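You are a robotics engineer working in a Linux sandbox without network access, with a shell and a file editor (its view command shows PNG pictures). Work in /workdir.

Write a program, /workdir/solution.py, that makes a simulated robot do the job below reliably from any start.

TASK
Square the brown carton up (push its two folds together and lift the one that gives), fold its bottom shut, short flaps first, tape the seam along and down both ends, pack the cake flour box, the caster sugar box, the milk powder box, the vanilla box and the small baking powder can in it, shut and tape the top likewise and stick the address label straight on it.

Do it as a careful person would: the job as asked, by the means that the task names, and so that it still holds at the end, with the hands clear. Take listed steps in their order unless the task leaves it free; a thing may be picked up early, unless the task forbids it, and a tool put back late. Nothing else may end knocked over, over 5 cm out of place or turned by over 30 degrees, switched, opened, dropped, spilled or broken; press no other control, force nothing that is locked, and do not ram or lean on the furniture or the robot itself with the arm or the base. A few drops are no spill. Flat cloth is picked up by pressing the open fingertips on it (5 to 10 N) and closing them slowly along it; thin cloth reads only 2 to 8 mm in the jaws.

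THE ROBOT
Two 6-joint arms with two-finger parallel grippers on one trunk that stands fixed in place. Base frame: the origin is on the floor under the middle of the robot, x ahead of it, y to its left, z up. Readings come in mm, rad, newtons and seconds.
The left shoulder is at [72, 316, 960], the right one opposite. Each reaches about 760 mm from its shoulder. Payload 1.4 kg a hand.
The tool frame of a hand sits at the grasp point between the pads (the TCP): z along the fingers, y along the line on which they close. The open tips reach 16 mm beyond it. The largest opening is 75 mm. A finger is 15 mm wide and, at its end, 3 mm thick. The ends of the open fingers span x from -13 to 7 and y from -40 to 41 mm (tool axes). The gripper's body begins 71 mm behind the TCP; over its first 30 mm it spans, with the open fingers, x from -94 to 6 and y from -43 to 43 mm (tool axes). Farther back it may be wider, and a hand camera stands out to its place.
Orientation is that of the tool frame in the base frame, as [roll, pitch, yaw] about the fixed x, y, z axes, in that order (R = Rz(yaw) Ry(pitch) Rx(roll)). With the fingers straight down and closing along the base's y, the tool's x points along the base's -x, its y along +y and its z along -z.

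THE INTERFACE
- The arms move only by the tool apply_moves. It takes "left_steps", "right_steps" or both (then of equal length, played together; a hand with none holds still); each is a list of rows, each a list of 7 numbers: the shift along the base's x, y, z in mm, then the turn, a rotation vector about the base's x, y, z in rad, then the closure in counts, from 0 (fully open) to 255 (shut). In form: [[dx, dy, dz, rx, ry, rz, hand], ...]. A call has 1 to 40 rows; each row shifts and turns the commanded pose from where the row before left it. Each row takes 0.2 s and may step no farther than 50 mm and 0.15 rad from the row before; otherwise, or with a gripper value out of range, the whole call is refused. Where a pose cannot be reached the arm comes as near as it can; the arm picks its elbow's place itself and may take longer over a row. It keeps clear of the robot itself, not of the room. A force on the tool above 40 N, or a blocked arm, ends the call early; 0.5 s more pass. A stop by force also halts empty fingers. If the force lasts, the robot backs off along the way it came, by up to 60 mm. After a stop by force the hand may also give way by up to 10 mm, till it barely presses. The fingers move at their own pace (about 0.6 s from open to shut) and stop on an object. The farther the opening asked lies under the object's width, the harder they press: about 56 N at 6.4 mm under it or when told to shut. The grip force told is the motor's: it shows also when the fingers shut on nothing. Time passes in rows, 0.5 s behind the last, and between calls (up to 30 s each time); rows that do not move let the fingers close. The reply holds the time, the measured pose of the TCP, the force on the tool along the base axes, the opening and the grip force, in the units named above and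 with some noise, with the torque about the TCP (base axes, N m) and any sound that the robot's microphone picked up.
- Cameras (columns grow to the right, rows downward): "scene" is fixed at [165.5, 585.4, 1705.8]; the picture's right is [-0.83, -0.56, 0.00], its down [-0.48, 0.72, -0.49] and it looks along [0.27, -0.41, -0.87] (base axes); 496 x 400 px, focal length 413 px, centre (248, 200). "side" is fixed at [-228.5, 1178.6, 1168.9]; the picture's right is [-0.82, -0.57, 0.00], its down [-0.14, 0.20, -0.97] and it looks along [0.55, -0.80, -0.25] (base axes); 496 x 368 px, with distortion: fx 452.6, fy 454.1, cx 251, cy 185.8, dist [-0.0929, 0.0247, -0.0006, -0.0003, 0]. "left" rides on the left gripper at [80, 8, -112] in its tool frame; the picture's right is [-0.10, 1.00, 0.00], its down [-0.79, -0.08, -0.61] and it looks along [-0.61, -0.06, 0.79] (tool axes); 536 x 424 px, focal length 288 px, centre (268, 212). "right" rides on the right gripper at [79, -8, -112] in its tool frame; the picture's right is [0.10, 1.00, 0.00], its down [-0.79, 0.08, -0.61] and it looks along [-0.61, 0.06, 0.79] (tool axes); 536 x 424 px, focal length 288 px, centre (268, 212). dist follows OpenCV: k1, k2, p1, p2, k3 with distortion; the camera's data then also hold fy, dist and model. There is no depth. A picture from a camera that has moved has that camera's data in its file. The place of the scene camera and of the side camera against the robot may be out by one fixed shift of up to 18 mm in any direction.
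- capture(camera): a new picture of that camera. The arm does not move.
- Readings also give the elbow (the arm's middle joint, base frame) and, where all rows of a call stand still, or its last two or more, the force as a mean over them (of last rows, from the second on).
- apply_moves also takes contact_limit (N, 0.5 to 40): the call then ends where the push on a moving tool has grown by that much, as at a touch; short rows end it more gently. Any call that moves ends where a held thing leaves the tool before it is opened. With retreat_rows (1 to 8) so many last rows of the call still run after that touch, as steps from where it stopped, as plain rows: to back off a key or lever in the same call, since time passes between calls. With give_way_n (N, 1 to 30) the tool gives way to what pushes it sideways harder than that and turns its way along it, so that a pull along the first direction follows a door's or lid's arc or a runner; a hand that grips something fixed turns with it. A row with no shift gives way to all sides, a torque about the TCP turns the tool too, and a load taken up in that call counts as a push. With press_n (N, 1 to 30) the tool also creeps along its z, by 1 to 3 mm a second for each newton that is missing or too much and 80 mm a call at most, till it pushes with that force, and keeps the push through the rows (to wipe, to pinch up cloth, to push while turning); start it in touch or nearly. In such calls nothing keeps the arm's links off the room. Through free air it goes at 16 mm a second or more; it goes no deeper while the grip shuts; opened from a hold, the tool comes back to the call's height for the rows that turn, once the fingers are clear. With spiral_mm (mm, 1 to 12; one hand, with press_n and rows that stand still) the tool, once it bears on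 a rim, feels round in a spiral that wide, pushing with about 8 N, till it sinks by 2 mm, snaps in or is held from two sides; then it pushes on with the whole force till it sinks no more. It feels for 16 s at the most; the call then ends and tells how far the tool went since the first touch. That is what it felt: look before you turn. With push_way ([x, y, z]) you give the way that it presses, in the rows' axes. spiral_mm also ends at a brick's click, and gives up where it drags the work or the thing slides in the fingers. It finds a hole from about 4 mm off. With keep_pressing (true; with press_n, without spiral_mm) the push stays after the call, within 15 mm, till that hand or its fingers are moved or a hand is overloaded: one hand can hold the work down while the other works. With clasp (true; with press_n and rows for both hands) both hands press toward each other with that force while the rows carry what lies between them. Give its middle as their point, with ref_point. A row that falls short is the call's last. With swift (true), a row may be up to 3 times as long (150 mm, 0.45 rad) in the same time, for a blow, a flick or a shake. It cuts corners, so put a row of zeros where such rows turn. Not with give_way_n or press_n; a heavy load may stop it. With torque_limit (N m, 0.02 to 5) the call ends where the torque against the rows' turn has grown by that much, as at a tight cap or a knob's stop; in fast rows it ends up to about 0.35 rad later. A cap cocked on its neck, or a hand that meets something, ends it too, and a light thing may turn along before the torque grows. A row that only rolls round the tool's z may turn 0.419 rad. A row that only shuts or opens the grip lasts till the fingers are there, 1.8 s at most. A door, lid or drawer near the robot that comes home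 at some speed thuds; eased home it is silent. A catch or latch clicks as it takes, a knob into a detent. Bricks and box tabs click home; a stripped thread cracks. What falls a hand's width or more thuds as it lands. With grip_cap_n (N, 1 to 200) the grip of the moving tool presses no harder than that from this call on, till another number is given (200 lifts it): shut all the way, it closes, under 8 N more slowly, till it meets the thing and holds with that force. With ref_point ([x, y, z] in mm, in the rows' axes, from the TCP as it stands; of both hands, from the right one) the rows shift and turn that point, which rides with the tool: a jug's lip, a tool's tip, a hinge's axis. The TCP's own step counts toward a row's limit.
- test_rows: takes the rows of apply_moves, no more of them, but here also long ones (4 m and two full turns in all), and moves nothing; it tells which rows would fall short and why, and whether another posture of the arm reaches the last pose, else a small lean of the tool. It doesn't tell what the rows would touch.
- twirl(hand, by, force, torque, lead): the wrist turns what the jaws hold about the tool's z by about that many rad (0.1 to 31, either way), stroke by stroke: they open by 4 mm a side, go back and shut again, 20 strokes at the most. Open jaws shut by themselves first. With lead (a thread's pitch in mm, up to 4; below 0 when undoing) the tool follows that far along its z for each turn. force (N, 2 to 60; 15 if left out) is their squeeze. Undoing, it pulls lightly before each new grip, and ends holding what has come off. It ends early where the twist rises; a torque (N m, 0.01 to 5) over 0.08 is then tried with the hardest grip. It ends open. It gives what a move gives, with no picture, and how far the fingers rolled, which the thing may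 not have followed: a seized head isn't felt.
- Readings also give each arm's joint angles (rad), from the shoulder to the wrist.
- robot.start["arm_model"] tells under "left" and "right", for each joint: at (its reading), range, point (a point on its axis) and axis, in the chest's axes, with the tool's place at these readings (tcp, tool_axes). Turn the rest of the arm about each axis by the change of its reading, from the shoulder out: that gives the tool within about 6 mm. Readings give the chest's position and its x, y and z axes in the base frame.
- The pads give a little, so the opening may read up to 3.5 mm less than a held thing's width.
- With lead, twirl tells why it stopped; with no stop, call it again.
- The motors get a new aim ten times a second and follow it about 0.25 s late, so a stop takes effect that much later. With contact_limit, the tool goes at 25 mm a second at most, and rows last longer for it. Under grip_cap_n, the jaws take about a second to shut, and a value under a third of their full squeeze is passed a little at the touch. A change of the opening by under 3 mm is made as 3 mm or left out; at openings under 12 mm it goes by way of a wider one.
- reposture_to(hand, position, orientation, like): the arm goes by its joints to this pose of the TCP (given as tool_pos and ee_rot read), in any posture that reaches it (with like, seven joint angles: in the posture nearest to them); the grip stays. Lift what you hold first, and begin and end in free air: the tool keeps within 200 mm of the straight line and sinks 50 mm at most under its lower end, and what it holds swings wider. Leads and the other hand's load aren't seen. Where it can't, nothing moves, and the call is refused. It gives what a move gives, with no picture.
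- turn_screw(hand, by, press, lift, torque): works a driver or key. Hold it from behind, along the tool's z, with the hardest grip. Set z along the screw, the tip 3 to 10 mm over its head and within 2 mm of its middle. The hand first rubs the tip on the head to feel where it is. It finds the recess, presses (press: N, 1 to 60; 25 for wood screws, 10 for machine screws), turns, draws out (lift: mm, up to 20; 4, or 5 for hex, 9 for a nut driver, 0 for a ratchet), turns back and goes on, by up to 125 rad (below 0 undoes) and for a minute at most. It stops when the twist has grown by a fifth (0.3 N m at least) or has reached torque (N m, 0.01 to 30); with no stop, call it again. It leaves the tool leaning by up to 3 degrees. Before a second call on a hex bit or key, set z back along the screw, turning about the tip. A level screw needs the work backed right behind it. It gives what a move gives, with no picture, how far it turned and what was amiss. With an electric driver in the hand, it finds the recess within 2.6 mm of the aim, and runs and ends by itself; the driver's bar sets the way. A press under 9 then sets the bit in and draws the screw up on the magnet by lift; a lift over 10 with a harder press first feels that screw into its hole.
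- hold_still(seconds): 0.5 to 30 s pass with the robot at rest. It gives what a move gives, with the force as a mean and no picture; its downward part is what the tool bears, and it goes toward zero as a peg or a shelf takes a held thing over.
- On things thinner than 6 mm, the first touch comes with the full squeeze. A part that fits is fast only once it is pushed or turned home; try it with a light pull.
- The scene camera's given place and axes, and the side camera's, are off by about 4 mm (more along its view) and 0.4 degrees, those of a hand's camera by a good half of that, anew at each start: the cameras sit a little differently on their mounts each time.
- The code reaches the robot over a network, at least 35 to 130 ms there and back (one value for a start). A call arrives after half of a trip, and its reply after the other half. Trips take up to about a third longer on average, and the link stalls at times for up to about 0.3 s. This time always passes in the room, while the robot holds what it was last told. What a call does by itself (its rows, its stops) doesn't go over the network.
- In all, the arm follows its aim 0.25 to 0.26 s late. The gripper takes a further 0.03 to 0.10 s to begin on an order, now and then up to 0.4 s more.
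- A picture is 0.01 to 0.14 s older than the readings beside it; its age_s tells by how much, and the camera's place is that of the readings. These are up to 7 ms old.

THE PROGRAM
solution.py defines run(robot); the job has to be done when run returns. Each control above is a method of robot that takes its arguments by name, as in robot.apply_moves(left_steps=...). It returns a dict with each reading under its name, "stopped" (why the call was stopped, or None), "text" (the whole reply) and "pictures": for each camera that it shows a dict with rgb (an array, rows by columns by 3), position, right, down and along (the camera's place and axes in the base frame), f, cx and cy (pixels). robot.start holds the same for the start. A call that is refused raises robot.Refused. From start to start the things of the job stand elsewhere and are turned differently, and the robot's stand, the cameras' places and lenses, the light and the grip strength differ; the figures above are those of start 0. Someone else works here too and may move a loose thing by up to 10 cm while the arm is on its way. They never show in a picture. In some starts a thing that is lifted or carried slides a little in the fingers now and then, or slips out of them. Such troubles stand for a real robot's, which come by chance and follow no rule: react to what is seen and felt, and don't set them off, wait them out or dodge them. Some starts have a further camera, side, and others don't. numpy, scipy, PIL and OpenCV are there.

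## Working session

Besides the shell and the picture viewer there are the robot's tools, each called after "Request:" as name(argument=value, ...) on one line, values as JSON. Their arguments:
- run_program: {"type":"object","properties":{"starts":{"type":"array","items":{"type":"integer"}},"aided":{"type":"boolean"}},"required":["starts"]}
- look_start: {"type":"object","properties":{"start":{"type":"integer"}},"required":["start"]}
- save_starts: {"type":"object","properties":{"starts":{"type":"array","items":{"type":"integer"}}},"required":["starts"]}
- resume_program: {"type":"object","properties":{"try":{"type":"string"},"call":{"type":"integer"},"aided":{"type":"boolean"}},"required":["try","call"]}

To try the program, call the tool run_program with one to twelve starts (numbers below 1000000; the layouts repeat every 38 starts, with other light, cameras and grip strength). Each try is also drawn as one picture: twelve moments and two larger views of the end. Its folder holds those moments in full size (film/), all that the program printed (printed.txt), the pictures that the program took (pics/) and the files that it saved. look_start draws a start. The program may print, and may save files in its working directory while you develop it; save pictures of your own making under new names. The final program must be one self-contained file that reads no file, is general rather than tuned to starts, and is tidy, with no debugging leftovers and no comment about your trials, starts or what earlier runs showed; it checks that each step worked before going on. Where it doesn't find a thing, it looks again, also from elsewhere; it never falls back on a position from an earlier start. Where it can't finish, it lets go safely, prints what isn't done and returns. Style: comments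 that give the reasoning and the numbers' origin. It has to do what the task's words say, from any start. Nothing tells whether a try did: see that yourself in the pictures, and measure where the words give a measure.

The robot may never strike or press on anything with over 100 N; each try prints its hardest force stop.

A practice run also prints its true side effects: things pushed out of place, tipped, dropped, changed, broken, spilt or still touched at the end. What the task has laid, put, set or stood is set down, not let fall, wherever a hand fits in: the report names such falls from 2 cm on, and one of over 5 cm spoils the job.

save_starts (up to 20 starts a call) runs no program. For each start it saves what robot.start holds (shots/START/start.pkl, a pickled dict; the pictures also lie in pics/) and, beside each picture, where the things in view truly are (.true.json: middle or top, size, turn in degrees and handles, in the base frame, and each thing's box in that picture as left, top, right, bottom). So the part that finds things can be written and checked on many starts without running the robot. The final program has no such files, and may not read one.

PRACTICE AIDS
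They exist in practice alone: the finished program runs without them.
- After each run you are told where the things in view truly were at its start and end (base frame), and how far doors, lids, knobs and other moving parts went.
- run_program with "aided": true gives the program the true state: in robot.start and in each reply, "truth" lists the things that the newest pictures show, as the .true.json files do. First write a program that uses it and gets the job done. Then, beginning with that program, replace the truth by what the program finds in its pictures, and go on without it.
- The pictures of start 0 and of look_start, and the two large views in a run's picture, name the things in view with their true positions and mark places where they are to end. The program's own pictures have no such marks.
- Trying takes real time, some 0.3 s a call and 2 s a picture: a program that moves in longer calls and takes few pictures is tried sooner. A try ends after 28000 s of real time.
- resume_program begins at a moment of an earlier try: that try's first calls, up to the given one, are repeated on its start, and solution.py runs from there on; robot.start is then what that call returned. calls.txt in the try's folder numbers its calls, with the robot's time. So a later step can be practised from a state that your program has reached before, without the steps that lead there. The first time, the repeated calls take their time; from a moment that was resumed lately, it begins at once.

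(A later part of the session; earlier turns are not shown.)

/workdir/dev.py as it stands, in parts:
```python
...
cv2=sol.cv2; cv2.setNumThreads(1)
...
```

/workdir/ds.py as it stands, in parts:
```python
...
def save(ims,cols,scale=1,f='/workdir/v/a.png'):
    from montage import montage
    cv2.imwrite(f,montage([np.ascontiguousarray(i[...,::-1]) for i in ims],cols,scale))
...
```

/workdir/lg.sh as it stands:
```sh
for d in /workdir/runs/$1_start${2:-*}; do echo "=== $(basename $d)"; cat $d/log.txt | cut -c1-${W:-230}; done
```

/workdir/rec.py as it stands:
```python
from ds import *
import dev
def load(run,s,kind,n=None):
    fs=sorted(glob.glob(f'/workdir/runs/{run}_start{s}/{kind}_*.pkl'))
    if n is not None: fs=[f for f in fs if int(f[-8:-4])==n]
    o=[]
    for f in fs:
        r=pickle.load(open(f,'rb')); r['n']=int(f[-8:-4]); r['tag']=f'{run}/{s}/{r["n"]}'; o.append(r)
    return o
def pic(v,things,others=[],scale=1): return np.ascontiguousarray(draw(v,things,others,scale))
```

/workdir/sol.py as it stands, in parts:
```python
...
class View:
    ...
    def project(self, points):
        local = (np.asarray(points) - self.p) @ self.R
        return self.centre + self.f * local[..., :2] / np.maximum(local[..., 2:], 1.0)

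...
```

Request:
run_program(starts=[81,86,91,101,106,111], aided=true)

```text
start 81: the program ran to its end; ended at 1070 s after 568 calls; force stops 0; side effects: none; picture: runs/077_start81/film.png
truly, at the start (base frame, mm): brown carton middle [459.0, 129.0, 742.0], turned -97.0 degrees; cake flour box middle [605.0, 425.0, 764.0], turned -90.0 degrees; brown carton inside top [415.0, 135.0, 818.0], turned -97.0 degrees; caster sugar box middle [520.0, 425.0, 761.0], turned -90.0 degrees; milk powder box middle [443.0, 470.0, 759.0], turned -90.0 degrees; vanilla box middle [375.0, 465.0, 758.0], turned -90.0 degrees; small baking powder can middle [410.0, 367.0, 764.0], turned -90.0 degrees; address label middle [391.0, -378.0, 823.0], turned -90.0 degrees; label feeder middle [417.0, -377.0, 785.0], turned -90.0 degrees; tape board middle [475.0, -305.0, 744.0], turned -90.0 degrees; white goods tray middle [495.0, 425.0, 746.0], turned -90.0 degrees; red tape gun middle [478.0, -230.0, 777.0], turned 0.0 degrees; brown carton left bottom flap middle [379.0, 175.0, 748.0], turned to 0.0 degrees (shut 90.0, open 0.0); brown carton front bottom flap middle [371.0, 140.0, 742.0], turned to 0.0 degrees (shut 90.0, open 0.0); brown carton left wall middle [464.0, 164.0, 748.0], turned to 2.0 degrees (shut 90.0, open 0.0); brown carton right bottom flap middle [352.0, -44.0, 744.0], turned to -0.0 degrees (shut 90.0, open 0.0)
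truly, at the end (base frame, mm): brown carton middle [388.0, -7.0, 866.0], turned -57.0 degrees; cake flour box middle [605.0, 425.0, 764.0], turned -90.0 degrees; brown carton inside top [452.0, 34.0, 911.0], turned -57.0 degrees; caster sugar box middle [520.0, 425.0, 761.0], turned -90.0 degrees; milk powder box middle [443.0, 470.0, 759.0], turned -90.0 degrees; vanilla box middle [375.0, 465.0, 758.0], turned -90.0 degrees; small baking powder can middle [410.0, 367.0, 764.0], turned -90.0 degrees; address label middle [391.0, -378.0, 823.0], turned -90.0 degrees; brown carton left bottom flap middle [413.0, 94.0, 913.0], turned to 90.1 degrees (shut 90.0, open 0.0); brown carton front bottom flap middle [420.0, 14.0, 917.0], turned to 90.3 degrees (shut 90.0, open 0.0); brown carton right bottom flap middle [495.0, -29.0, 913.0], turned to 90.2 degrees (shut 90.0, open 0.0); brown carton left wall middle [394.0, 127.0, 866.0], turned to 88.0 degrees (shut 90.0, open 0.0); brown carton back bottom flap middle [488.0, 51.0, 917.0], turned to 90.3 degrees (shut 90.0, open 0.0); brown carton right wall middle [514.0, -62.0, 866.0], turned to 88.0 degrees (shut 90.0, open 0.0); brown carton back wall middle [520.0, 72.0, 866.0], turned to 92.0 degrees (shut 90.0, open 0.0); brown carton front top flap middle [388.0, -7.0, 778.0], turned to 0.3 degrees (shut 90.0, open 0.0)
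truly, parts that move: brown carton left bottom flap turns from 90 (shut) to 0 (open) degrees: 0 at the start, 0 to 140.3 on the way, 90.1 at the end; brown carton front bottom flap turns from 90 (shut) to 0 (open) degrees: 0 at the start, -3.5 to 90.3 on the way, 90.3 at the end; brown carton left wall turns from 90 (shut) to 0 (open) degrees: 2 at the start, 2 to 135 on the way, 88 at the end; brown carton right bottom flap turns from 90 (shut) to 0 (open) degrees: -0 at the start, -0 to 149.1 on the way, 90.2 at the end; brown carton left top flap turns from 90 (shut) to 0 (open) degrees: 0 at the start, 0 to 0 on the way, 0 at the end; brown carton right wall turns from 90 (shut) to 0 (open) degrees: 2 at the start, 2 to 135 on the way, 88 at the end; brown carton back bottom flap turns from 90 (shut) to 0 (open) degrees: 0 at the start, -16.7 to 90.3 on the way, 90.3 at the end; brown carton back wall turns from 90 (shut) to 0 (open) degrees: 178 at the start, 45 to 178 on the way, 92 at the end

start 86: the program ran to its end; ended at 1083 s after 579 calls; force stops 0; side effects: none; picture: runs/077_start86/film.png
truly, at the start (base frame, mm): brown carton middle [501.0, 2.0, 742.0], turned -90.0 degrees; cake flour box middle [638.0, 292.0, 764.0], turned -91.0 degrees; brown carton inside top [456.0, 1.0, 818.0], turned -90.0 degrees; caster sugar box middle [553.0, 293.0, 761.0], turned -91.0 degrees; milk powder box middle [477.0, 339.0, 759.0], turned -91.0 degrees; vanilla box middle [409.0, 335.0, 758.0], turned -91.0 degrees; small baking powder can middle [443.0, 236.0, 764.0], turned -91.0 degrees; address label middle [482.0, -497.0, 823.0], turned -86.0 degrees; brown carton back bottom flap middle [413.0, -149.0, 751.0], turned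 to 0.0 degrees (shut 90.0, open 0.0); brown carton front bottom flap middle [412.0, 1.0, 742.0], turned to 0.0 degrees (shut 90.0, open 0.0); brown carton left bottom flap middle [415.0, 36.0, 748.0], turned to 0.0 degrees (shut 90.0, open 0.0); brown carton back wall middle [502.0, -148.0, 751.0], turned to 178.0 degrees (shut 90.0, open 0.0); brown carton left wall middle [500.0, 37.0, 748.0], turned to 2.0 degrees (shut 90.0, open 0.0); brown carton back top flap middle [590.0, -147.0, 751.0], turned to 0.0 degrees (shut 90.0, open 0.0); brown carton front top flap middle [589.0, 2.0, 742.0], turned to 0.0 degrees (shut 90.0, open 0.0); brown carton left top flap middle [585.0, 38.0, 748.0], turned to 0.0 degrees (shut 90.0, open 0.0)
truly, at the end (base frame, mm): brown carton middle [425.0, -27.0, 866.0], turned -71.0 degrees; cake flour box middle [638.0, 292.0, 764.0], turned -91.0 degrees; brown carton inside top [497.0, -2.0, 911.0], turned -71.0 degrees; caster sugar box middle [553.0, 293.0, 761.0], turned -91.0 degrees; milk powder box middle [477.0, 339.0, 759.0], turned -91.0 degrees; vanilla box middle [409.0, 335.0, 758.0], turned -91.0 degrees; small baking powder can middle [443.0, 236.0, 764.0], turned -91.0 degrees; address label middle [482.0, -497.0, 823.0], turned -86.0 degrees; brown carton front bottom flap middle [461.0, -14.0, 917.0], turned to 90.3 degrees (shut 90.0, open 0.0); brown carton left bottom flap middle [472.0, 66.0, 913.0], turned to 90.3 degrees (shut 90.0, open 0.0); brown carton right bottom flap middle [523.0, -72.0, 913.0], turned to 90.3 degrees (shut 90.0, open 0.0); brown carton left wall middle [461.0, 103.0, 866.0], turned to 88.8 degrees (shut 90.0, open 0.0); brown carton back bottom flap middle [534.0, 9.0, 917.0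], turned to 90.3 degrees (shut 90.0, open 0.0); brown carton right wall middle [535.0, -108.0, 866.0], turned to 88.8 degrees (shut 90.0, open 0.0); brown carton back wall middle [570.0, 21.0, 866.0], turned to 91.2 degrees (shut 90.0, open 0.0); brown carton front top flap middle [424.0, -27.0, 778.0], turned to -0.2 degrees (shut 90.0, open 0.0)
truly, parts that move: brown carton back bottom flap turns from 90 (shut) to 0 (open) degrees: 0 at the start, -4.4 to 90.3 on the way, 90.3 at the end; brown carton front bottom flap turns from 90 (shut) to 0 (open) degrees: 0 at the start, -2.2 to 90.4 on the way, 90.3 at the end; brown carton left bottom flap turns from 90 (shut) to 0 (open) degrees: 0 at the start, 0 to 143.3 on the way, 90.3 at the end; brown carton back wall turns from 90 (shut) to 0 (open) degrees: 178 at the start, 45 to 178 on the way, 91.2 at the end; brown carton left wall turns from 90 (shut) to 0 (open) degrees: 2 at the start, 2 to 135 on the way, 88.8 at the end; brown carton back top flap turns from 90 (shut) to 0 (open) degrees: 0 at the start, 0 to 7.6 on the way, 2 at the end; brown carton front top flap turns from 90 (shut) to 0 (open) degrees: 0 at the start, -0.6 to 1 on the way, -0.2 at the end; brown carton left top flap turns from 90 (shut) to 0 (open) degrees: 0 at the start, 0 to 0 on the way, 0 at the end

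start 91: the program ran to its end; ended at 1002 s after 527 calls; force stops 0; side effects: none; picture: runs/077_start91/film.png
truly, at the start (base frame, mm): brown carton middle [400.0, 148.0, 742.0], turned -92.0 degrees; cake flour box middle [384.0, 379.0, 764.0], turned 172.0 degrees; brown carton inside top [356.0, 149.0, 818.0], turned -92.0 degrees; caster sugar box middle [396.0, 463.0, 761.0], turned 172.0 degrees; milk powder box middle [452.0, 533.0, 759.0], turned 172.0 degrees; vanilla box middle [456.0, 601.0, 758.0], turned 172.0 degrees; small baking powder can middle [354.0, 581.0, 764.0], turned 172.0 degrees; address label middle [375.0, -378.0, 823.0], turned -88.0 degrees; label feeder middle [401.0, -377.0, 785.0], turned -88.0 degrees; tape board middle [457.0, -303.0, 744.0], turned -88.0 degrees; red tape gun middle [459.0, -228.0, 777.0], turned 2.0 degrees; white goods tray middle [399.0, 488.0, 746.0], turned 172.0 degrees; brown carton right bottom flap middle [308.0, -34.0, 744.0], turned to -0.0 degrees (shut 90.0, open 0.0); brown carton right wall middle [393.0, -37.0, 744.0], turned to 2.0 degrees (shut 90.0, open 0.0); brown carton back bottom flap middle [305.0, 1.0, 751.0], turned to 0.0 degrees (shut 90.0, open 0.0); brown carton right top flap middle [478.0, -41.0, 744.0], turned to -0.0 degrees (shut 90.0, open 0.0)
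truly, at the end (base frame, mm): brown carton middle [357.0, 14.0, 866.0], turned -68.0 degrees; cake flour box middle [384.0, 379.0, 764.0], turned 172.0 degrees; brown carton inside top [428.0, 42.0, 911.0], turned -68.0 degrees; caster sugar box middle [396.0, 463.0, 761.0], turned 172.0 degrees; milk powder box middle [452.0, 533.0, 759.0], turned 172.0 degrees; vanilla box middle [456.0, 601.0, 758.0], turned 172.0 degrees; small baking powder can middle [354.0, 581.0, 764.0], turned 172.0 degrees; address label middle [375.0, -378.0, 823.0], turned -88.0 degrees; brown carton left bottom flap middle [401.0, 107.0, 913.0], turned to 90.2 degrees (shut 90.0, open 0.0); brown carton front bottom flap middle [393.0, 28.0, 917.0], turned to 90.3 degrees (shut 90.0, open 0.0); brown carton right bottom flap middle [458.0, -29.0, 913.0], turned to 90.4 degrees (shut 90.0, open 0.0); brown carton left wall middle [389.0, 143.0, 866.0], turned to 87.4 degrees (shut 90.0, open 0.0); brown carton back bottom flap middle [467.0, 50.0, 917.0], turned to 90.3 degrees (shut 90.0, open 0.0); brown carton right wall middle [471.0, -65.0, 866.0], turned to 87.4 degrees (shut 90.0, open 0.0); brown carton back wall middle [502.0, 64.0, 866.0], turned to 92.6 degrees (shut 90.0, open 0.0); brown carton front top flap middle [358.0, 14.0, 778.0], turned to 1.2 degrees (shut 90.0, open 0.0)
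truly, parts that move: brown carton right bottom flap turns from 90 (shut) to 0 (open) degrees: -0 at the start, -0.7 to 149.7 on the way, 90.4 at the end; brown carton right wall turns from 90 (shut) to 0 (open) degrees: 2 at the start, 2 to 135 on the way, 87.4 at the end; brown carton back bottom flap turns from 90 (shut) to 0 (open) degrees: 0 at the start, -19.7 to 90.4 on the way, 90.3 at the end; brown carton right top flap turns from 90 (shut) to 0 (open) degrees: -0 at the start, -0 to 0.2 on the way, 0.2 at the end; brown carton left bottom flap turns from 90 (shut) to 0 (open) degrees: 0 at the start, 0 to 146.1 on the way, 90.2 at the end; brown carton front bottom flap turns from 90 (shut) to 0 (open) degrees: 0 at the start, -1.5 to 90.3 on the way, 90.3 at the end; brown carton left wall turns from 90 (shut) to 0 (open) degrees: 2 at the start, 2 to 135 on the way, 87.4 at the end; brown carton left top flap turns from 90 (shut) to 0 (open) degrees: 0 at the start, -0.7 to 0.1 on the way, -0.6 at the end

start 101: the program ran to its end; ended at 389 s after 210 calls; force stops 0; side effects: none; picture: runs/077_start101/film.png
truly, at the start (base frame, mm): brown carton middle [463.0, 92.0, 742.0], turned -115.0 degrees; cake flour box middle [529.0, 359.0, 764.0], turned -92.0 degrees; brown carton inside top [422.0, 111.0, 818.0], turned -115.0 degrees; caster sugar box middle [444.0, 362.0, 761.0], turned -92.0 degrees; milk powder box middle [369.0, 409.0, 759.0], turned -92.0 degrees; vanilla box middle [301.0, 407.0, 758.0], turned -92.0 degrees; small baking powder can middle [333.0, 308.0, 764.0], turned -92.0 degrees; address label middle [416.0, -470.0, 823.0], turned -79.0 degrees; brown carton back bottom flap middle [319.0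, -6.0, 751.0], turned to 0.0 degrees (shut 90.0, open 0.0); brown carton right bottom flap middle [308.0, -39.0, 744.0], turned to -0.0 degrees (shut 90.0, open 0.0); brown carton back wall middle [399.0, -43.0, 751.0], turned to 178.0 degrees (shut 90.0, open 0.0); brown carton right wall middle [384.0, -75.0, 744.0], turned to 2.0 degrees (shut 90.0, open 0.0); brown carton front bottom flap middle [382.0, 130.0, 742.0], turned to 0.0 degrees (shut 90.0, open 0.0); brown carton left bottom flap middle [401.0, 160.0, 748.0], turned to 0.0 degrees (shut 90.0, open 0.0); brown carton back top flap middle [480.0, -81.0, 751.0], turned to 0.0 degrees (shut 90.0, open 0.0); brown carton right top flap middle [461.0, -111.0, 744.0], turned to -0.0 degrees (shut 90.0, open 0.0)
truly, at the end (base frame, mm): brown carton middle [389.0, -64.0, 866.0], turned -53.0 degrees; cake flour box middle [529.0, 359.0, 764.0], turned -92.0 degrees; brown carton inside top [450.0, -18.0, 911.0], turned -53.0 degrees; caster sugar box middle [444.0, 362.0, 761.0], turned -92.0 degrees; milk powder box middle [369.0, 409.0, 759.0], turned -92.0 degrees; vanilla box middle [301.0, 407.0, 758.0], turned -92.0 degrees; small baking powder can middle [333.0, 308.0, 764.0], turned -92.0 degrees; address label middle [416.0, -470.0, 823.0], turned -79.0 degrees; brown carton left bottom flap middle [390.0, 62.0, 951.0], turned to 6.2 degrees (shut 90.0, open 0.0); brown carton front bottom flap middle [388.0, -64.0, 955.0], turned to -0.8 degrees (shut 90.0, open 0.0); brown carton right bottom flap middle [521.0, -114.0, 951.0], turned to 0.5 degrees (shut 90.0, open 0.0); brown carton left wall middle [388.0, 66.0, 866.0], turned to 84.4 degrees (shut 90.0, open 0.0); brown carton back bottom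 flap middle [524.0, 18.0, 955.0], turned to -7.1 degrees (shut 90.0, open 0.0); brown carton right wall middle [521.0, -114.0, 866.0], turned to 84.4 degrees (shut 90.0, open 0.0); brown carton back wall middle [520.0, 15.0, 866.0], turned to 95.6 degrees (shut 90.0, open 0.0); brown carton left top flap middle [388.0, 66.0, 782.0], turned to 0.0 degrees (shut 90.0, open 0.0)
truly, parts that move: brown carton back bottom flap turns from 90 (shut) to 0 (open) degrees: 0 at the start, -14.9 to 2.1 on the way, -7.1 at the end; brown carton right bottom flap turns from 90 (shut) to 0 (open) degrees: -0 at the start, -0 to 0.5 on the way, 0.5 at the end; brown carton back wall turns from 90 (shut) to 0 (open) degrees: 178 at the start, 45 to 178 on the way, 95.6 at the end; brown carton right wall turns from 90 (shut) to 0 (open) degrees: 2 at the start, 2 to 135 on the way, 84.4 at the end; brown carton front bottom flap turns from 90 (shut) to 0 (open) degrees: 0 at the start, -0.8 to 7 on the way, -0.8 at the end; brown carton left bottom flap turns from 90 (shut) to 0 (open) degrees: 0 at the start, 0 to 6.3 on the way, 6.2 at the end; brown carton back top flap turns from 90 (shut) to 0 (open) degrees: 0 at the start, 0 to 0.3 on the way, 0.2 at the end; brown carton right top flap turns from 90 (shut) to 0 (open) degrees: -0 at the start, -0 to -0 on the way, -0 at the end

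start 106: the program ran to its end; ended at 1036 s after 555 calls; force stops 0; side effects: none; picture: runs/077_start106/film.png
truly, at the start (base frame, mm): brown carton middle [469.0, -35.0, 742.0], turned -110.0 degrees; cake flour box middle [426.0, 235.0, 764.0], turned 176.0 degrees; brown carton inside top [427.0, -20.0, 818.0], turned -110.0 degrees; caster sugar box middle [432.0, 320.0, 761.0], turned 176.0 degrees; milk powder box middle [483.0, 394.0, 759.0], turned 176.0 degrees; vanilla box middle [483.0, 462.0, 758.0], turned 176.0 degrees; small baking powder can middle [382.0, 434.0, 764.0], turned 176.0 degrees; address label middle [456.0, -552.0, 823.0], turned -85.0 degrees; label feeder middle [481.0, -550.0, 785.0], turned -85.0 degrees; brown carton right wall middle [407.0, -210.0, 744.0], turned to 2.0 degrees (shut 90.0, open 0.0); brown carton right bottom flap middle [327.0, -181.0, 744.0], turned to -0.0 degrees (shut 90.0, open 0.0); red tape gun middle [531.0, -398.0, 777.0], turned 5.0 degrees; tape board middle [534.0, -473.0, 744.0], turned -85.0 degrees; brown carton right top flap middle [487.0, -238.0, 744.0], turned to -0.0 degrees (shut 90.0, open 0.0); brown carton back wall middle [419.0, -176.0, 751.0], turned to 178.0 degrees (shut 90.0, open 0.0); brown carton back bottom flap middle [335.0, -147.0, 751.0], turned to 0.0 degrees (shut 90.0, open 0.0)
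truly, at the end (base frame, mm): brown carton middle [415.0, -59.0, 866.0], turned -58.0 degrees; cake flour box middle [426.0, 235.0, 764.0], turned 176.0 degrees; brown carton inside top [480.0, -19.0, 911.0], turned -58.0 degrees; caster sugar box middle [432.0, 320.0, 761.0], turned 176.0 degrees; milk powder box middle [483.0, 394.0, 759.0], turned 176.0 degrees; vanilla box middle [483.0, 462.0, 758.0], turned 176.0 degrees; small baking powder can middle [382.0, 434.0, 764.0], turned 176.0 degrees; address label middle [455.0, -552.0, 823.0], turned -85.0 degrees; brown carton front bottom flap middle [447.0, -39.0, 917.0], turned to 90.3 degrees (shut 90.0, open 0.0); brown carton right bottom flap middle [521.0, -82.0, 913.0], turned to 90.0 degrees (shut 90.0, open 0.0); brown carton left bottom flap middle [441.0, 41.0, 913.0], turned to 90.1 degrees (shut 90.0, open 0.0); brown carton back bottom flap middle [515.0, -2.0, 917.0], turned to 90.3 degrees (shut 90.0, open 0.0); brown carton left wall middle [422.0, 74.0, 866.0], turned to 88.3 degrees (shut 90.0, open 0.0); brown carton right wall middle [541.0, -115.0, 866.0], turned to 88.3 degrees (shut 90.0, open 0.0); brown carton back wall middle [547.0, 19.0, 866.0], turned to 91.7 degrees (shut 90.0, open 0.0); brown carton front top flap middle [415.0, -59.0, 778.0], turned to 0.1 degrees (shut 90.0, open 0.0)
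truly, parts that move: brown carton right wall turns from 90 (shut) to 0 (open) degrees: 2 at the start, 2 to 135 on the way, 88.3 at the end; brown carton right bottom flap turns from 90 (shut) to 0 (open) degrees: -0 at the start, -0 to 145.8 on the way, 90 at the end; brown carton right top flap turns from 90 (shut) to 0 (open) degrees: -0 at the start, -0.2 to 0.2 on the way, -0 at the end; brown carton back wall turns from 90 (shut) to 0 (open) degrees: 178 at the start, 45 to 178 on the way, 91.7 at the end; brown carton back bottom flap turns from 90 (shut) to 0 (open) degrees: 0 at the start, -6.8 to 90.3 on the way, 90.3 at the end; brown carton back top flap turns from 90 (shut) to 0 (open) degrees: 0 at the start, 0 to 8.2 on the way, 1.8 at the end; brown carton left bottom flap turns from 90 (shut) to 0 (open) degrees: 0 at the start, -0.2 to 140.4 on the way, 90.1 at the end; brown carton front bottom flap turns from 90 (shut) to 0 (open) degrees: 0 at the start, -4.5 to 90.3 on the way, 90.3 at the end

start 111: the program ran to its end; ended at 329 s after 179 calls; force stops 0; side effects: none; picture: runs/077_start111/film.png
truly, at the start (base frame, mm): brown carton middle [437.0, 12.0, 742.0], turned -89.0 degrees; cake flour box middle [389.0, 282.0, 764.0], turned -177.0 degrees; brown carton inside top [392.0, 11.0, 818.0], turned -89.0 degrees; caster sugar box middle [384.0, 367.0, 761.0], turned -177.0 degrees; milk powder box middle [424.0, 447.0, 759.0], turned -177.0 degrees; vanilla box middle [415.0, 514.0, 758.0], turned -177.0 degrees; small baking powder can middle [320.0, 473.0, 764.0], turned -177.0 degrees; address label middle [370.0, -504.0, 823.0], turned -81.0 degrees; label feeder middle [396.0, -500.0, 785.0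], turned -81.0 degrees; red tape gun middle [434.0, -344.0, 777.0], turned 9.0 degrees; tape board middle [443.0, -419.0, 744.0], turned -81.0 degrees; white goods tray middle [383.0, 392.0, 746.0], turned -177.0 degrees; brown carton right bottom flap middle [354.0, -174.0, 744.0], turned to -0.0 degrees (shut 90.0, open 0.0); brown carton back bottom flap middle [349.0, -139.0, 751.0], turned to 0.0 degrees (shut 90.0, open 0.0); brown carton right wall middle [439.0, -173.0, 744.0], turned to 2.0 degrees (shut 90.0, open 0.0); brown carton back wall middle [438.0, -138.0, 751.0], turned to 178.0 degrees (shut 90.0, open 0.0)
truly, at the end (base frame, mm): brown carton middle [362.0, -87.0, 866.0], turned -41.0 degrees; cake flour box middle [389.0, 282.0, 764.0], turned -177.0 degrees; brown carton inside top [412.0, -29.0, 911.0], turned -41.0 degrees; caster sugar box middle [384.0, 367.0, 761.0], turned -177.0 degrees; milk powder box middle [424.0, 447.0, 759.0], turned -177.0 degrees; vanilla box middle [415.0, 514.0, 758.0], turned -177.0 degrees; small baking powder can middle [320.0, 473.0, 764.0], turned -177.0 degrees; address label middle [370.0, -504.0, 823.0], turned -81.0 degrees; brown carton left bottom flap middle [345.0, 24.0, 951.0], turned to 6.5 degrees (shut 90.0, open 0.0); brown carton front bottom flap middle [362.0, -88.0, 955.0], turned to -1.4 degrees (shut 90.0, open 0.0); brown carton left wall middle [342.0, 27.0, 866.0], turned to 72.5 degrees (shut 90.0, open 0.0); brown carton right bottom flap middle [511.0, -119.0, 951.0], turned to 0.1 degrees (shut 90.0, open 0.0); brown carton back bottom flap middle [492.0, -5.0, 955.0], turned to -0.6 degrees (shut 90.0, open 0.0); brown carton right wall middle [512.0, -119.0, 866.0], turned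 to 72.5 degrees (shut 90.0, open 0.0); brown carton back wall middle [492.0, -5.0, 866.0], turned to 107.5 degrees (shut 90.0, open 0.0); brown carton left top flap middle [343.0, 27.0, 782.0], turned to 0.0 degrees (shut 90.0, open 0.0)
truly, parts that move: brown carton right bottom flap turns from 90 (shut) to 0 (open) degrees: -0 at the start, -0 to 0.1 on the way, 0.1 at the end; brown carton back bottom flap turns from 90 (shut) to 0 (open) degrees: 0 at the start, -3.3 to 1.7 on the way, -0.6 at the end; brown carton right wall turns from 90 (shut) to 0 (open) degrees: 2 at the start, 2 to 135 on the way, 72.5 at the end; brown carton back wall turns from 90 (shut) to 0 (open) degrees: 178 at the start, 45 to 178 on the way, 107.5 at the end; brown carton right top flap turns from 90 (shut) to 0 (open) degrees: -0 at the start, -0 to 0.4 on the way, 0.3 at the end; brown carton back top flap turns from 90 (shut) to 0 (open) degrees: 0 at the start, 0 to 0 on the way, 0 at the end; brown carton left bottom flap turns from 90 (shut) to 0 (open) degrees: 0 at the start, 0 to 6.8 on the way, 6.5 at the end; brown carton left wall turns from 90 (shut) to 0 (open) degrees: 2 at the start, 2 to 135 on the way, 72.5 at the end
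```

```bash
cd /workdir; W=200 bash lg.sh 077 81; W=200 bash lg.sh 077 101;  W=200 bash lg.sh 077 111
```

```text
=== 077_start81
frame [-1.3  0.1  0.8] can(-1,1) gun(-1,-0) flour(1,0) sugar(0,0) powder(0,0) vanilla(-0,0) label(1,-1) carton(0,-1)
edge 283.01242272047614 views 20 carton (448,62,746) az84 sk2 0,0,0,0
-- finding the things cpu 35s == ck1 call 34 t78
#47 release_gun:4 gun (581,-268,779) az-63 m0.93/1v 0s d(1,-1,2) yaw0.2 tilt0
-- readying the tape gun cpu 1s == ck2 call 48 t103
#81 find_lying:1 carton (460,148,818) az86 sk93 0,0,0,0 m0.54/2v 1s d(-1,3,-1) r(0,0,0.2) sk1 0,0,?,0
-- squaring the carton up cpu 3s == ck3 call 82 t170
#98 handle:19 carton (415,100,865) az119 sk77 -0,-1,1,-6 m0.61/2v 2s d(2,1,-2) r(-0,0,-0.4) sk-0 -0,-1,0,-0
-- standing it up cpu 11s == ck4 call 99 t214
#113 handle:19 carton (428,45,865) az121 sk78 -2,1,0,-7 m0.62/2v 2s d(2,1,-2) r(0,1,0.7) sk-1 -2,1,-0,-1
#127 handle:19 carton (440,30,866) az122 sk90 -2,3,-0,-6 m0.61/2v 2s d(-0,-1,-0) r(0,1,0.9) sk-1 -2,3,0,-1
#138 bend_short_flap:11 carton (447,17,868) az124 sk86 4,5,-0,-5 m0.61/2v 2s d(-1,-2,1) r(0,1,0.5) sk-1 -2,5,0,0
While trying to bend a short flap: the flap did not keep its crease.
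#143 attempt:9 carton (448,16,867) az124 sk87 4,5,0,-5 m0.61/2v 2s d(-0,-3,1) r(-0,1,0.4) sk-1 -2,5,0,1
#154 bend_short_flap:11 carton (453,6,866) az127 sk86 33,5,-0,-5 m0.60/2v 2s d(-1,-2,0) r(-0,1,0.4) sk-1 -0,5,0,0
#165 bend_short_flap:11 carton (456,11,864) az130 sk82 33,24,-1,-11 m0.59/2v 2s d(0,-0,-2) r(0,0,0.3) sk-0 0,0,1,-2
#179 handle:19 carton (431,45,864) az121 sk82 33,24,1,-12 m0.57/2v 2s d(2,0,-3) r(0,0,0.4) sk-1 -0,-0,3,-3
#193 handle:19 carton (442,33,863) az121 sk91 33,23,2,-12 m0.59/2v 2s d(3,-0,-3) r(0,0,0.4) sk0 0,-1,3,-4
#205 fold_short_flaps:13 carton (442,33,864) az122 sk89 87,90,1,-14 m0.57/2v 2s d(3,-2,-3) r(0,0,0.7) sk0 2,0,2,-5
#221 crease:31 carton (444,37,864) az123 sk88 90,91,43,-12 m0.55/2v 2s d(1,-1,-2) r(0,1,0.5) sk-0 2,1,2,-3
#237 crease:31 carton (445,37,863) az124 sk88 88,89,40,28 m0.54/2v 2s d(-0,-0,-3) r(-0,1,0.1) sk-0 0,-1,0,-0
#249 flatten:15 carton (451,37,863) az124 sk88 88,88,45,47 m0.60/2v 1s d(-0,-1,-3) r(-1,2,0.2) sk-0 -1,-2,-2,-0
-- folding the bottom shut cpu 41s == ck5 call 250 t532
#253 find_gun:6 gun (582,-268,779) az-63 m0.93/1v 0s d(1,-1,2) yaw0.1 tilt0
#296 release_gun:4 gun (577,-265,779) az-64 m0.93/1v 0s d(2,-2,2) yaw-0.5 tilt0
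#300 check_strip:2 carton (450,38,864) az124 sk87 92,89,95,91 m0.53/2v 1s d(-0,-0,-2) r(-1,1,0.1) sk-1 2,-2,4,0
   tape ########.....   tape #####
   tape #########....   tape #####
   tape #########....   tape #####
While trying to tape the seam: the tape has not taken everywhere.
#314 look_again:4 carton (451,38,865) az124 sk87 90,90,90,90 m0.55/2v 1s d(-0,-0,-2) r(-0,1,0.1) sk-1 0,-0,-0,-0
#317 find_gun:6 gun (576,-265,779) az-64 m0.94/1v 0s d(2,-2,2) yaw-0.4 tilt0
#359 release_gun:4 gun (577,-267,779) az-63 m0.93/1v 0s d(1,-2,2) yaw0.2 tilt0
#363 check_strip:2 carton (451,38,864) az124 sk87 90,90,90,90 m0.55/2v 1s d(1,-0,-2) r(-0,1,0.2) sk-1 0,-0,-0,-0
   tape #######......   tape #####
   tape ########.....   tape #####
   tape ########.....   tape #####
While trying to tape the seam: the tape has not taken everywhere.
#377 look_again:4 carton (451,38,864) az124 sk87 90,90,90,90 m0.55/2v 1s d(1,-0,-2) r(-0,1,0.2) sk-1 0,-0,-0,-0
#380 find_gun:6 gun (577,-268,779) az-63 m0.93/1v 0s d(1,-2,2) yaw0.2 tilt0
#422 release_gun:4 gun (579,-264,779) az-64 m0.94/1v 0s d(1,-2,2) yaw-0.4 tilt0
#426 check_strip:2 carton (452,39,865) az124 sk87 90,90,90,90 m0.55/2v 1s d(0,-0,-2) r(-0,1,0.2) sk-1 -0,-0,-0,-0
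   tape ########.....   tape #####
   tape ########.....   tape #####
   tape ########.....   tape #####
While trying to tape the seam: the tape has not taken everywhere.
#440 look_again:4 carton (452,38,864) az124 sk87 90,90,90,90 m0.55/2v 1s d(1,-1,-2) r(-0,1,0.2) sk-1 -0,-0,-0,-0
#443 find_gun:6 gun (579,-265,779) az-64 m0.94/1v 0s d(1,-2,2) yaw-0.4 tilt0
#484 release_gun:4 gun (576,-265,779) az-64 m0.93/1v 0s d(1,-2,2) yaw-0.4 tilt0
#488 check_strip:2 carton (452,39,865) az124 sk87 90,90,90,90 m0.55/2v 1s d(1,-0,-2) r(-0,1,0.1) sk-1 -0,-0,-0,-0
   tape ########.....   tape #####
   tape #########....   tape #####
   tape #########....   tape #####
While trying to tape the seam: the tape has not taken everywhere.
#502 look_again:4 carton (452,38,865) az124 sk87 90,90,90,90 m0.55/2v 1s d(1,-1,-2) r(-0,1,0.1) sk-1 -0,-0,-0,-0
#505 find_gun:6 gun (576,-265,779) az-64 m0.93/1v 0s d(1,-2,2) yaw-0.3 tilt0
#549 release_gun:4 gun (577,-265,779) az-64 m0.93/1v 0s d(2,-2,2) yaw0.0 tilt0
#553 check_strip:2 carton (452,39,864) az124 sk87 90,90,90,90 m0.55/2v 1s d(0,-0,-2) r(-0,1,0.3) sk-1 -0,-0,-0,-0
   tape ########.....   tape #####
   tape #########....   tape #####
   tape #########....   tape #####
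While trying to tape the seam: the tape has not taken everywhere.
#567 look_again:4 carton (452,39,865) az124 sk87 90,90,90,90 m0.55/2v 1s d(0,-1,-2) r(-0,1,0.2) sk-1 -0,-0,-0,-0
FAILED taping the bottom Trouble('could not tape the seam') ['tape_bottom:2885', 'tape_seam:2304', 'attempt:1552']
=== 077_start101
frame [-12.9  -2.9   0.8] can(-1,1) gun(-0,-0) flour(-0,-1) sugar(-1,-0) powder(0,-0) vanilla(0,1) label(0,-1) carton(0,1)
edge 101.16294766256586 views 20 carton (418,26,746) az66 sk2 0,0,0,0
-- finding the things cpu 36s == ck1 call 34 t82
#47 release_gun:4 gun (579,-327,780) az-62 m0.91/1v 0s d(0,-3,3) yaw0.0 tilt0
-- readying the tape gun cpu 1s == ck2 call 48 t108
#62 find_lying:1 carton (446,6,747) az79 sk2 0,0,0,0 m0.54/2v 1s d(-1,-4,0) r(-0,0,0.3) sk0 0,0,0,0
#96 find_lying:1 carton (469,89,820) az78 sk93 0,0,0,0 m0.54/2v 1s d(0,3,1) r(-0,-0,0.3) sk0 0,0,?,0
-- squaring the carton up cpu 16s == ck3 call 97 t204
#113 handle:19 carton (408,49,867) az114 sk81 -1,1,0,-8 m0.56/2v 2s d(4,-2,0) r(0,1,0.3) sk1 -1,1,-0,-1
-- standing it up cpu 11s == ck4 call 114 t245
#130 handle:19 carton (416,41,866) az115 sk90 -1,-1,-1,-9 m0.59/2v 2s d(3,2,-1) r(0,1,0.6) sk-1 -1,-1,-0,-2
#141 bend_short_flap:11 carton (421,28,866) az115 sk89 4,-1,0,-8 m0.59/2v 2s d(4,-1,-1) r(0,-0,-0.4) sk-0 -2,-1,1,-1
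While trying to bend a short flap: the flap did not keep its crease.
#146 attempt:9 carton (422,28,866) az115 sk89 4,-1,0,-8 m0.59/2v 2s d(5,-1,-0) r(-0,-0,0.0) sk-0 -1,-1,1,-1
#157 bend_short_flap:11 carton (426,14,866) az119 sk84 4,1,1,-9 m0.59/2v 2s d(5,0,-1) r(0,-0,0.3) sk-0 -2,0,1,-2
While trying to bend a short flap: the flap did not keep its crease.
#162 attempt:9 carton (426,13,866) az120 sk84 3,1,0,-9 m0.59/2v 2s d(4,-1,-0) r(0,0,0.5) sk-0 -3,0,1,-2
#177 handle:19 carton (433,6,867) az120 sk91 3,3,0,-8 m0.57/2v 2s d(2,-1,1) r(0,0,0.8) sk-1 -3,2,1,-1
#188 bend_short_flap:11 carton (441,-9,867) az122 sk88 3,5,-0,-7 m0.57/2v 2s d(2,-2,1) r(0,1,0.4) sk-0 -2,4,0,-0
While trying to bend a short flap: the flap did not keep its crease.
#193 attempt:9 carton (441,-11,867) az122 sk88 3,4,-0,-8 m0.58/2v 2s d(2,-3,1) r(0,0,0.4) sk-0 -2,4,1,-1
#204 bend_short_flap:11 carton (443,-22,868) az128 sk84 4,5,-0,-8 m0.56/2v 2s d(2,-2,1) r(-0,0,0.4) sk-1 -2,4,1,-1
While trying to bend a short flap: the flap did not keep its crease.
#209 attempt:9 carton (445,-23,867) az128 sk85 4,4,-0,-8 m0.56/2v 2s d(3,-3,1) r(-0,0,0.4) sk0 -2,4,0,-1
FAILED folding the bottom shut Trouble('could not bend a short flap') ['shut_bottom:2881', 'fold_shut:2036', 'attempt:1552']
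=== 077_start111
frame [-3.4 -0.9  0.6] can(-3,-0) gun(-2,-1) flour(0,0) sugar(1,1) powder(0,1) vanilla(0,1) label(1,-3) carton(0,-0)
edge 115.70532329691423 views 20 carton (435,-59,746) az91 sk2 0,0,0,0
-- finding the things cpu 36s == ck1 call 34 t80
#48 release_gun:4 gun (540,-338,779) az-64 m0.91/1v 0s d(2,-2,2) yaw1.0 tilt0
-- readying the tape gun cpu 1s == ck2 call 49 t107
#82 find_lying:1 carton (438,25,819) az94 sk92 0,0,0,0 m0.58/2v 1s d(5,2,0) r(0,-0,0.6) sk0 -1,0,0,0
-- squaring the carton up cpu 3s == ck3 call 83 t174
#97 handle:19 carton (415,24,866) az115 sk88 -2,1,2,-0 m0.59/2v 2s d(7,-2,-1) r(0,0,0.2) sk1 -3,1,2,0
-- standing it up cpu 8s == ck4 call 98 t210
#109 bend_short_flap:11 carton (413,7,865) az119 sk83 1,0,3,-2 m0.56/2v 2s d(6,-2,-1) r(1,1,0.7) sk1 -4,0,3,-1
While trying to bend a short flap: the flap did not keep its crease.
#114 attempt:9 carton (412,8,865) az119 sk83 1,2,3,-1 m0.58/2v 2s d(5,-1,-1) r(1,0,0.8) sk0 -4,2,2,-0
#130 handle:19 carton (422,0,868) az119 sk92 1,5,3,2 m0.57/2v 2s d(4,-1,2) r(0,0,0.6) sk-1 -4,5,2,2
#141 bend_short_flap:11 carton (427,-9,867) az121 sk90 4,4,2,0 m0.60/2v 2s d(5,-1,1) r(0,0,0.7) sk-0 -2,4,1,1
While trying to bend a short flap: the flap did not keep its crease.
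#146 attempt:9 carton (427,-10,866) az121 sk90 4,4,3,-0 m0.57/2v 2s d(5,-1,-0) r(0,0,0.6) sk1 -3,4,2,0
#157 bend_short_flap:11 carton (431,-25,866) az126 sk85 4,4,1,0 m0.59/2v 2s d(5,-0,0) r(-0,0,0.4) sk0 -2,4,1,1
While trying to bend a short flap: the flap did not keep its crease.
#162 attempt:9 carton (432,-26,866) az126 sk85 3,4,1,0 m0.60/2v 2s d(6,-1,-0) r(-0,1,0.4) sk0 -3,4,-0,1
#173 bend_short_flap:11 carton (427,-44,866) az140 sk73 4,4,-0,-1 m0.56/2v 2s d(4,-1,0) r(0,0,-0.1) sk0 -2,4,1,-0
While trying to bend a short flap: the flap did not keep its crease.
#178 attempt:9 carton (430,-44,865) az140 sk73 3,3,2,-2 m0.56/2v 2s d(6,-1,-1) r(1,0,0.4) sk0 -3,3,4,-1
FAILED folding the bottom shut Trouble('could not bend a short flap') ['shut_bottom:2881', 'fold_shut:2036', 'attempt:1552']
```

```bash
cd /workdir && grep -E "bend_short" runs/077_start111/moves.txt | head -12 | cut -c1-190; echo; awk '$1>=254 && $1<=296' runs/077_start81/moves.txt | grep -v -E "pictures|grip_gun|put_gun|release" | cut -c1-190; for s in 86 91 106; do W=150 bash lg.sh 077 $s | grep -E "===|bend_short|tape #|tape \." | head -12; done
```

```text
99 bend_short_flap:8  l[338 148 965] e[-3  4 -2] r[1 1 0] F[ 2 -1  2] w0.0 r[ 453 -114  893] e[-1 -3 -3] r[-1  0  0] F[1 0 1] w0.0
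104 bend_short_flap:9  l[361  89 915] e[-11  23  -5] r[4 2 1] F[-5  9  3] w0.0 r[ 467 -106  896] e[ 23 -18   0] r[-3 -5 -3] F[ 5 -5  1] w0.0
105 bend_short_flap:10  l[353 121 980] e[ 4 -2  3] r[-1 -1  1] F[ 1 -2  2] w0.0 r[ 458 -116  899] e[ 2 -1  3] r[ 0 -1  0] F[-6  1  0] w0.0
106 bend_short_flap:11  l[ 274   73 1088] e[ 3 -5  1] r[-1  0  0] F[-2  3 -3] w0.0 r[ 323  -97 1090] e[0 3 2] r[1 0 0] F[ 1 -1 -1] w0.0
131 bend_short_flap:8  l[333 112 969] e[-4  2 -2] r[0 1 0] F[ 1 -1  2] w0.0 r[ 473 -133  892] e[ 0 -4 -6] r[-2  0 -1] F[0 0 1] w0.0
136 bend_short_flap:9  l[366  68 914] e[-13  27  -8] r[6 3 1] F[-7  8  3] w0.0 r[ 481 -125  899] e[ 19 -16   0] r[-3 -4 -2] F[ 5 -4  1] w0.0
137 bend_short_flap:10  l[352  93 983] e[ 5 -1  3] r[ 0 -1  1] F[ 2 -2  1] w0.0 r[ 479 -133  902] e[2 1 4] r[1 0 0] F[-6  0 -2] w0.0
138 bend_short_flap:11  l[ 283   57 1091] e[ 3 -3  1] r[-1 -1  1] F[-1  4 -4] w0.0 r[ 326 -117 1091] e[1 1 1] r[1 0 0] F[1 0 2] w0.0
147 bend_short_flap:8  l[339  98 968] e[-2  2 -2] r[1 1 0] F[0 0 2] w0.0 r[ 482 -141  892] e[ 0 -2 -5] r[-2  0  0] F[0 0 1] w0.0
152 bend_short_flap:9  l[367  52 910] e[-15  23 -11] r[5 3 0] F[-6  7  2] w0.0 r[ 494 -133  898] e[ 24 -16   2] r[-2 -6 -2] F[ 6 -4  1] w0.0
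153 bend_short_flap:10  l[351  79 978] e[ 0 -2  1] r[ 0 -1  0] F[ 2 -2  1] w0.0 r[ 490 -144  901] e[ 5 -1  5] r[ 1 -1  0] F[-6  0 -1] w0.0
154 bend_short_flap:11  l[ 289   51 1089] e[2 0 1] r[0 0 0] F[-2  3 -4] w0.0 r[ 326 -128 1088] e[-1 -2  0] r[0 0 0] F[3 0 3] w0.0

263 take_gun:6  r[ 598 -419  846] e[-3 -2 -3] r[0 1 0] F[-1  0 -6] w21.8
265 hold_shut:10  l[401 108 989] e[-2  0  1] r[ 0  0 -1] F[0 1 2] w74.6
269 hold_shut:11  l[402 109 953] e[-1  1 -1] r[0 0 0] F[0 1 2] w74.6
270 hold_shut:12  l[403 109 914] e[-1  1 -3] r[0 0 0] F[ 1  1 19] w40.9
271 tape_up_wall:2  r[530 -91 866] e[ 1 -1 -2] r[0 0 0] F[ 6  0 -5] w21.8
273 tape_up_wall:7  r[531 -89 869] e[-1  0  1] r[0 0 0] F[ 3 -1 -3] w21.8
274 roll_braced:3  r[519 -68 870] e[-1 -2  2] r[ 0 -1  0] F[ 7 -6 -7] w21.8 l[404 108 916] e[ 1  0 -1] r[0 0 0] F[-2  4 20] w40.9
275 tape_up_wall:11  r[517 -70 886] e[-3 -3  0] r[0 0 0] F[ 4 -6 -8] w21.8
276 roll_braced:3  r[493 -39 942] e[-7 -2  0] r[0 1 0] F[ 6  2 -3] w21.8 l[402 108 914] e[-1  0 -3] r[0 0 0] F[ 2  1 18] w40.9
277 tape_along_top:3  r[498 -39 929] e[-2 -2  6] r[0 0 0] F[ 0  1 -1] w21.8
278 tape_along_top:4  r[499 -39 931] e[-1 -2  4] r[ 0 -1  0] F[-2 -1  1] w21.8
279 tape_along_top:13  r[478  -9 931] e[-4 -1  4] r[0 0 0] F[-1 -3  3] w21.8
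280 tape_along_top:13  r[457  24 931] e[-5 -2  4] r[0 1 0] F[-2 -4  3] w21.8
281 tape_along_top:9  l[385 141 956] e[ 3 -1 -1] r[0 0 0] F[-1 -1 -2] w41.2
282 tape_along_top:10  l[330 471 972] e[1 1 0] r[0 0 0] F[-4 -2 -2] w41.2
283 tape_along_top:13  r[418  86 932] e[-9  4  5] r[1 1 0] F[-2 -4  1] w21.8
284 tape_along_top:14  r[ 430   67 1029] e[-3 -4  0] r[0 1 0] F[-1  0 -7] w21.8
=== 077_start86
#127 bend_short_flap:11 carton (490,-9,866) az116 sk89 38,4,0,0 m0.57/2v 2s d(3,-2,-0) r(-1,1,0.6) sk-0 -0,4,0,1
#154 bend_short_flap:11 carton (485,7,864) az114 sk84 37,31,-0,-6 m0.53/2v 2s d(2,-2,-2) r(0,1,0.9) sk-1 -2,5,1,-2
   tape ########.....   tape #####
   tape ########.....   tape #####
   tape ########.....   tape #####
   tape ########.....   tape #####
   tape ########.....   tape #####
   tape ########.....   tape #####
   tape ########.....   tape #####
   tape ########.....   tape #####
   tape ########.....   tape #####
=== 077_start91
#169 bend_short_flap:11 carton (387,98,865) az105 sk90 40,-0,0,-5 m0.61/2v 2s d(3,2,-1) r(0,0,0.8) sk-0 -1,0,0,-2
#180 bend_short_flap:11 carton (389,100,866) az106 sk86 40,33,-1,-9 m0.62/2v 2s d(2,-0,-1) r(0,0,0.3) sk-0 -1,1,0,-2
   tape ########.....   tape #####
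   tape ########.....   tape #####
   tape ########.....   tape #####
   tape ########.....   tape #####
   tape ########.....   tape #####
   tape ########.....   tape #####
   tape ########.....   tape #####
   tape ########.....   tape #####
   tape #########....   tape #####
=== 077_start106
#144 bend_short_flap:11 carton (455,-11,866) az118 sk88 36,-0,3,0 m0.64/2v 2s d(3,-1,-0) r(-0,0,0.2) sk-0 -0,-0,2,-1
#155 bend_short_flap:11 carton (458,-7,865) az121 sk84 37,22,-1,-3 m0.62/2v 2s d(0,-1,-1) r(0,0,0.5) sk-0 1,1,1,-2
   tape ########.....   tape ...##
   tape ########.....   tape ...##
   tape ########.....   tape #..##
   tape ########.....   tape #####
   tape ########.....   tape #####
   tape ########.....   tape #####
   tape #######......   tape #####
   tape ########.....   tape #####
   tape ########.....   tape #####
```

```bash
cd /workdir && grep -E "tape_along|tape_up|roll_br|heard|hold " runs/077_start81/moves.txt | head -24 | cut -c1-150; echo; grep -E "tape_along|roll|heard|lay_strip|strip" runs/075_start96/moves.txt | head -30 | cut -c1-150; python3 - <<'E'
from rec import *
import glob
ims=[]
for s in (81,106):
    f=sorted(glob.glob(f'runs/077_start{s}/tape_*_1.pkl'))[2]
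    r=pickle.load(open(f,'rb'))
    for v in r['views'][::2]:
        im=cv2.resize(v.rgb,None,fx=2,fy=2,interpolation=cv2.INTER_CUBIC)
        for p in v.project(r['args'][0]): cv2.circle(im,tuple(int(x) for x in (p+.5)*2),1,(0,255,0),-1)
        ims.append(im[::-1,::-1][150:,250:850])
save(ims,2)
E
```

```text
   hold 264 m0.38 [-1.3 -0.5  4.3]
271 tape_up_wall:2  r[530 -91 866] e[ 1 -1 -2] r[0 0 0] F[ 6  0 -5] w21.8
   hold 272 m0.39 [-2.9 -0.4  3.8]
273 tape_up_wall:7  r[531 -89 869] e[-1  0  1] r[0 0 0] F[ 3 -1 -3] w21.8
   ! 274 roll_braced:3 heard: rip
274 roll_braced:3  r[519 -68 870] e[-1 -2  2] r[ 0 -1  0] F[ 7 -6 -7] w21.8 l[404 108 916] e[ 1  0 -1] r[0 0 0] F[-2  4 20] w40.9
   ! 275 tape_up_wall:11 heard: rip
275 tape_up_wall:11  r[517 -70 886] e[-3 -3  0] r[0 0 0] F[ 4 -6 -8] w21.8
276 roll_braced:3  r[493 -39 942] e[-7 -2  0] r[0 1 0] F[ 6  2 -3] w21.8 l[402 108 914] e[-1  0 -3] r[0 0 0] F[ 2  1 18] w40.9
277 tape_along_top:3  r[498 -39 929] e[-2 -2  6] r[0 0 0] F[ 0  1 -1] w21.8
   ! 278 tape_along_top:4 heard: rip
278 tape_along_top:4  r[499 -39 931] e[-1 -2  4] r[ 0 -1  0] F[-2 -1  1] w21.8
   ! 279 tape_along_top:13 heard: rip
279 tape_along_top:13  r[478  -9 931] e[-4 -1  4] r[0 0 0] F[-1 -3  3] w21.8
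   ! 280 tape_along_top:13 heard: rip
280 tape_along_top:13  r[457  24 931] e[-5 -2  4] r[0 1 0] F[-2 -4  3] w21.8
281 tape_along_top:9  l[385 141 956] e[ 3 -1 -1] r[0 0 0] F[-1 -1 -2] w41.2
282 tape_along_top:10  l[330 471 972] e[1 1 0] r[0 0 0] F[-4 -2 -2] w41.2
   ! 283 tape_along_top:13 heard: rip
283 tape_along_top:13  r[418  86 932] e[-9  4  5] r[1 1 0] F[-2 -4  1] w21.8
   ! 284 tape_along_top:14 heard: snap
284 tape_along_top:14  r[ 430   67 1029] e[-3 -4  0] r[0 1 0] F[-1  0 -7] w21.8
   hold 286 m0.38 [-0.9 -0.9  4.2]
   hold 328 m0.38 [-2.9 -0.9  5.7]

233 run_strip:10  r[520 -84 864] e[ 2 -4 -2] r[-1  0  0] F[ 1  1 -2] w21.8
235 run_strip:12  r[522 -82 868] e[ 2 -2  2] r[ 0 -1  0] F[-1  0 -1] w21.8
238 run_strip:15  r[507 -56 858] e[-4  0 -8] r[0 1 0] F[ 6 -7 -6] w21.8 l[414 131 915] e[-7 -2 -3] r[0 1 0] F[-3  4 19] w39.6
   ! 239 run_strip:16 heard: rip
239 run_strip:16  r[505 -57 878] e[ -5  -1 -13] r[0 2 0] F[ 3 -7 -8] w21.8
240 run_strip:17  r[495 -34 936] e[-5  0 -6] r[0 1 0] F[-2 -2 -7] w21.8 l[413 134 914] e[-8  0 -4] r[0 2 0] F[ 0  0 19] w39.5
   ! 241 run_strip:18 heard: rip
241 run_strip:18  r[494 -36 924] e[-6 -2  0] r[-1  1  0] F[ 0  0 -1] w21.8
242 run_strip:20  r[496 -36 926] e[-4 -2 -2] r[-1  0  0] F[-2 -2  2] w21.8
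   ! 243 run_strip:28 heard: rip
243 run_strip:28  r[480   6 927] e[-6  2 -1] r[0 1 0] F[-2 -4  2] w21.8
   ! 244 run_strip:28 heard: rip
244 run_strip:28  r[463  46 927] e[-4  1 -1] r[0 1 0] F[-2 -4  3] w21.8
245 run_strip:24  l[409 171 959] e[5 1 1] r[ 0 -1  0] F[ 0 -1 -3] w39.1
246 run_strip:25  l[330 473 971] e[ 1  3 -2] r[ 1  0 -1] F[ 0  0 -2] w39.1
   ! 247 run_strip:28 heard: rip, rip
247 run_strip:28  r[432 111 928] e[-7  8  0] r[1 1 0] F[-1 -4  2] w21.8
   ! 248 run_strip:29 heard: snap
248 run_strip:29  r[ 442   91 1020] e[ -2  -1 -10] r[-1  1  0] F[-1  0 -7] w21.8
260 check_strip:5  r[ 546 -255  963] e[ 0 -5  0] r[-1  0 -2] F[-5  0 -3] w0.0
263 check_strip:5  r[ 361 -263 1046] e[ 8  2 -5] r[-1  0  2] F[2 1 0] w0.0
344 run_strip:10  r[466 -86 862] e[ 1 -2 -5] r[-1  0  0] F[ 4  2 -5] w21.8
346 run_strip:12  r[469 -86 865] e[ 2 -2 -1] r[0 0 0] F[ 2  0 -4] w21.8
   ! 349 run_strip:15 heard: rip
349 run_strip:15  r[457 -60 869] e[-2  1  2] r[0 0 1] F[ 5 -7 -5] w21.8 l[381 138 916] e[-5  1 -2] r[0 1 0] F[-1  4 22] w39.8
   ! 350 run_strip:16 heard: rip
350 run_strip:16  r[453 -61 887] e[-6 -1 -4] r[0 1 1] F[ 2 -8 -8] w21.8
351 run_strip:17  r[448 -38 945] e[-2 -1  3] r[0 0 0] F[-4 -4 -7] w21.8 l[379 140 914] e[-8  4 -4] r[0 2 0] F[ 1  0 21] w39.8
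352 run_strip:18  r[447 -40 928] e[-3 -3  4] r[-1  0  0] F[-1  0 -2] w21.8
   ! 353 run_strip:20 heard: rip
```

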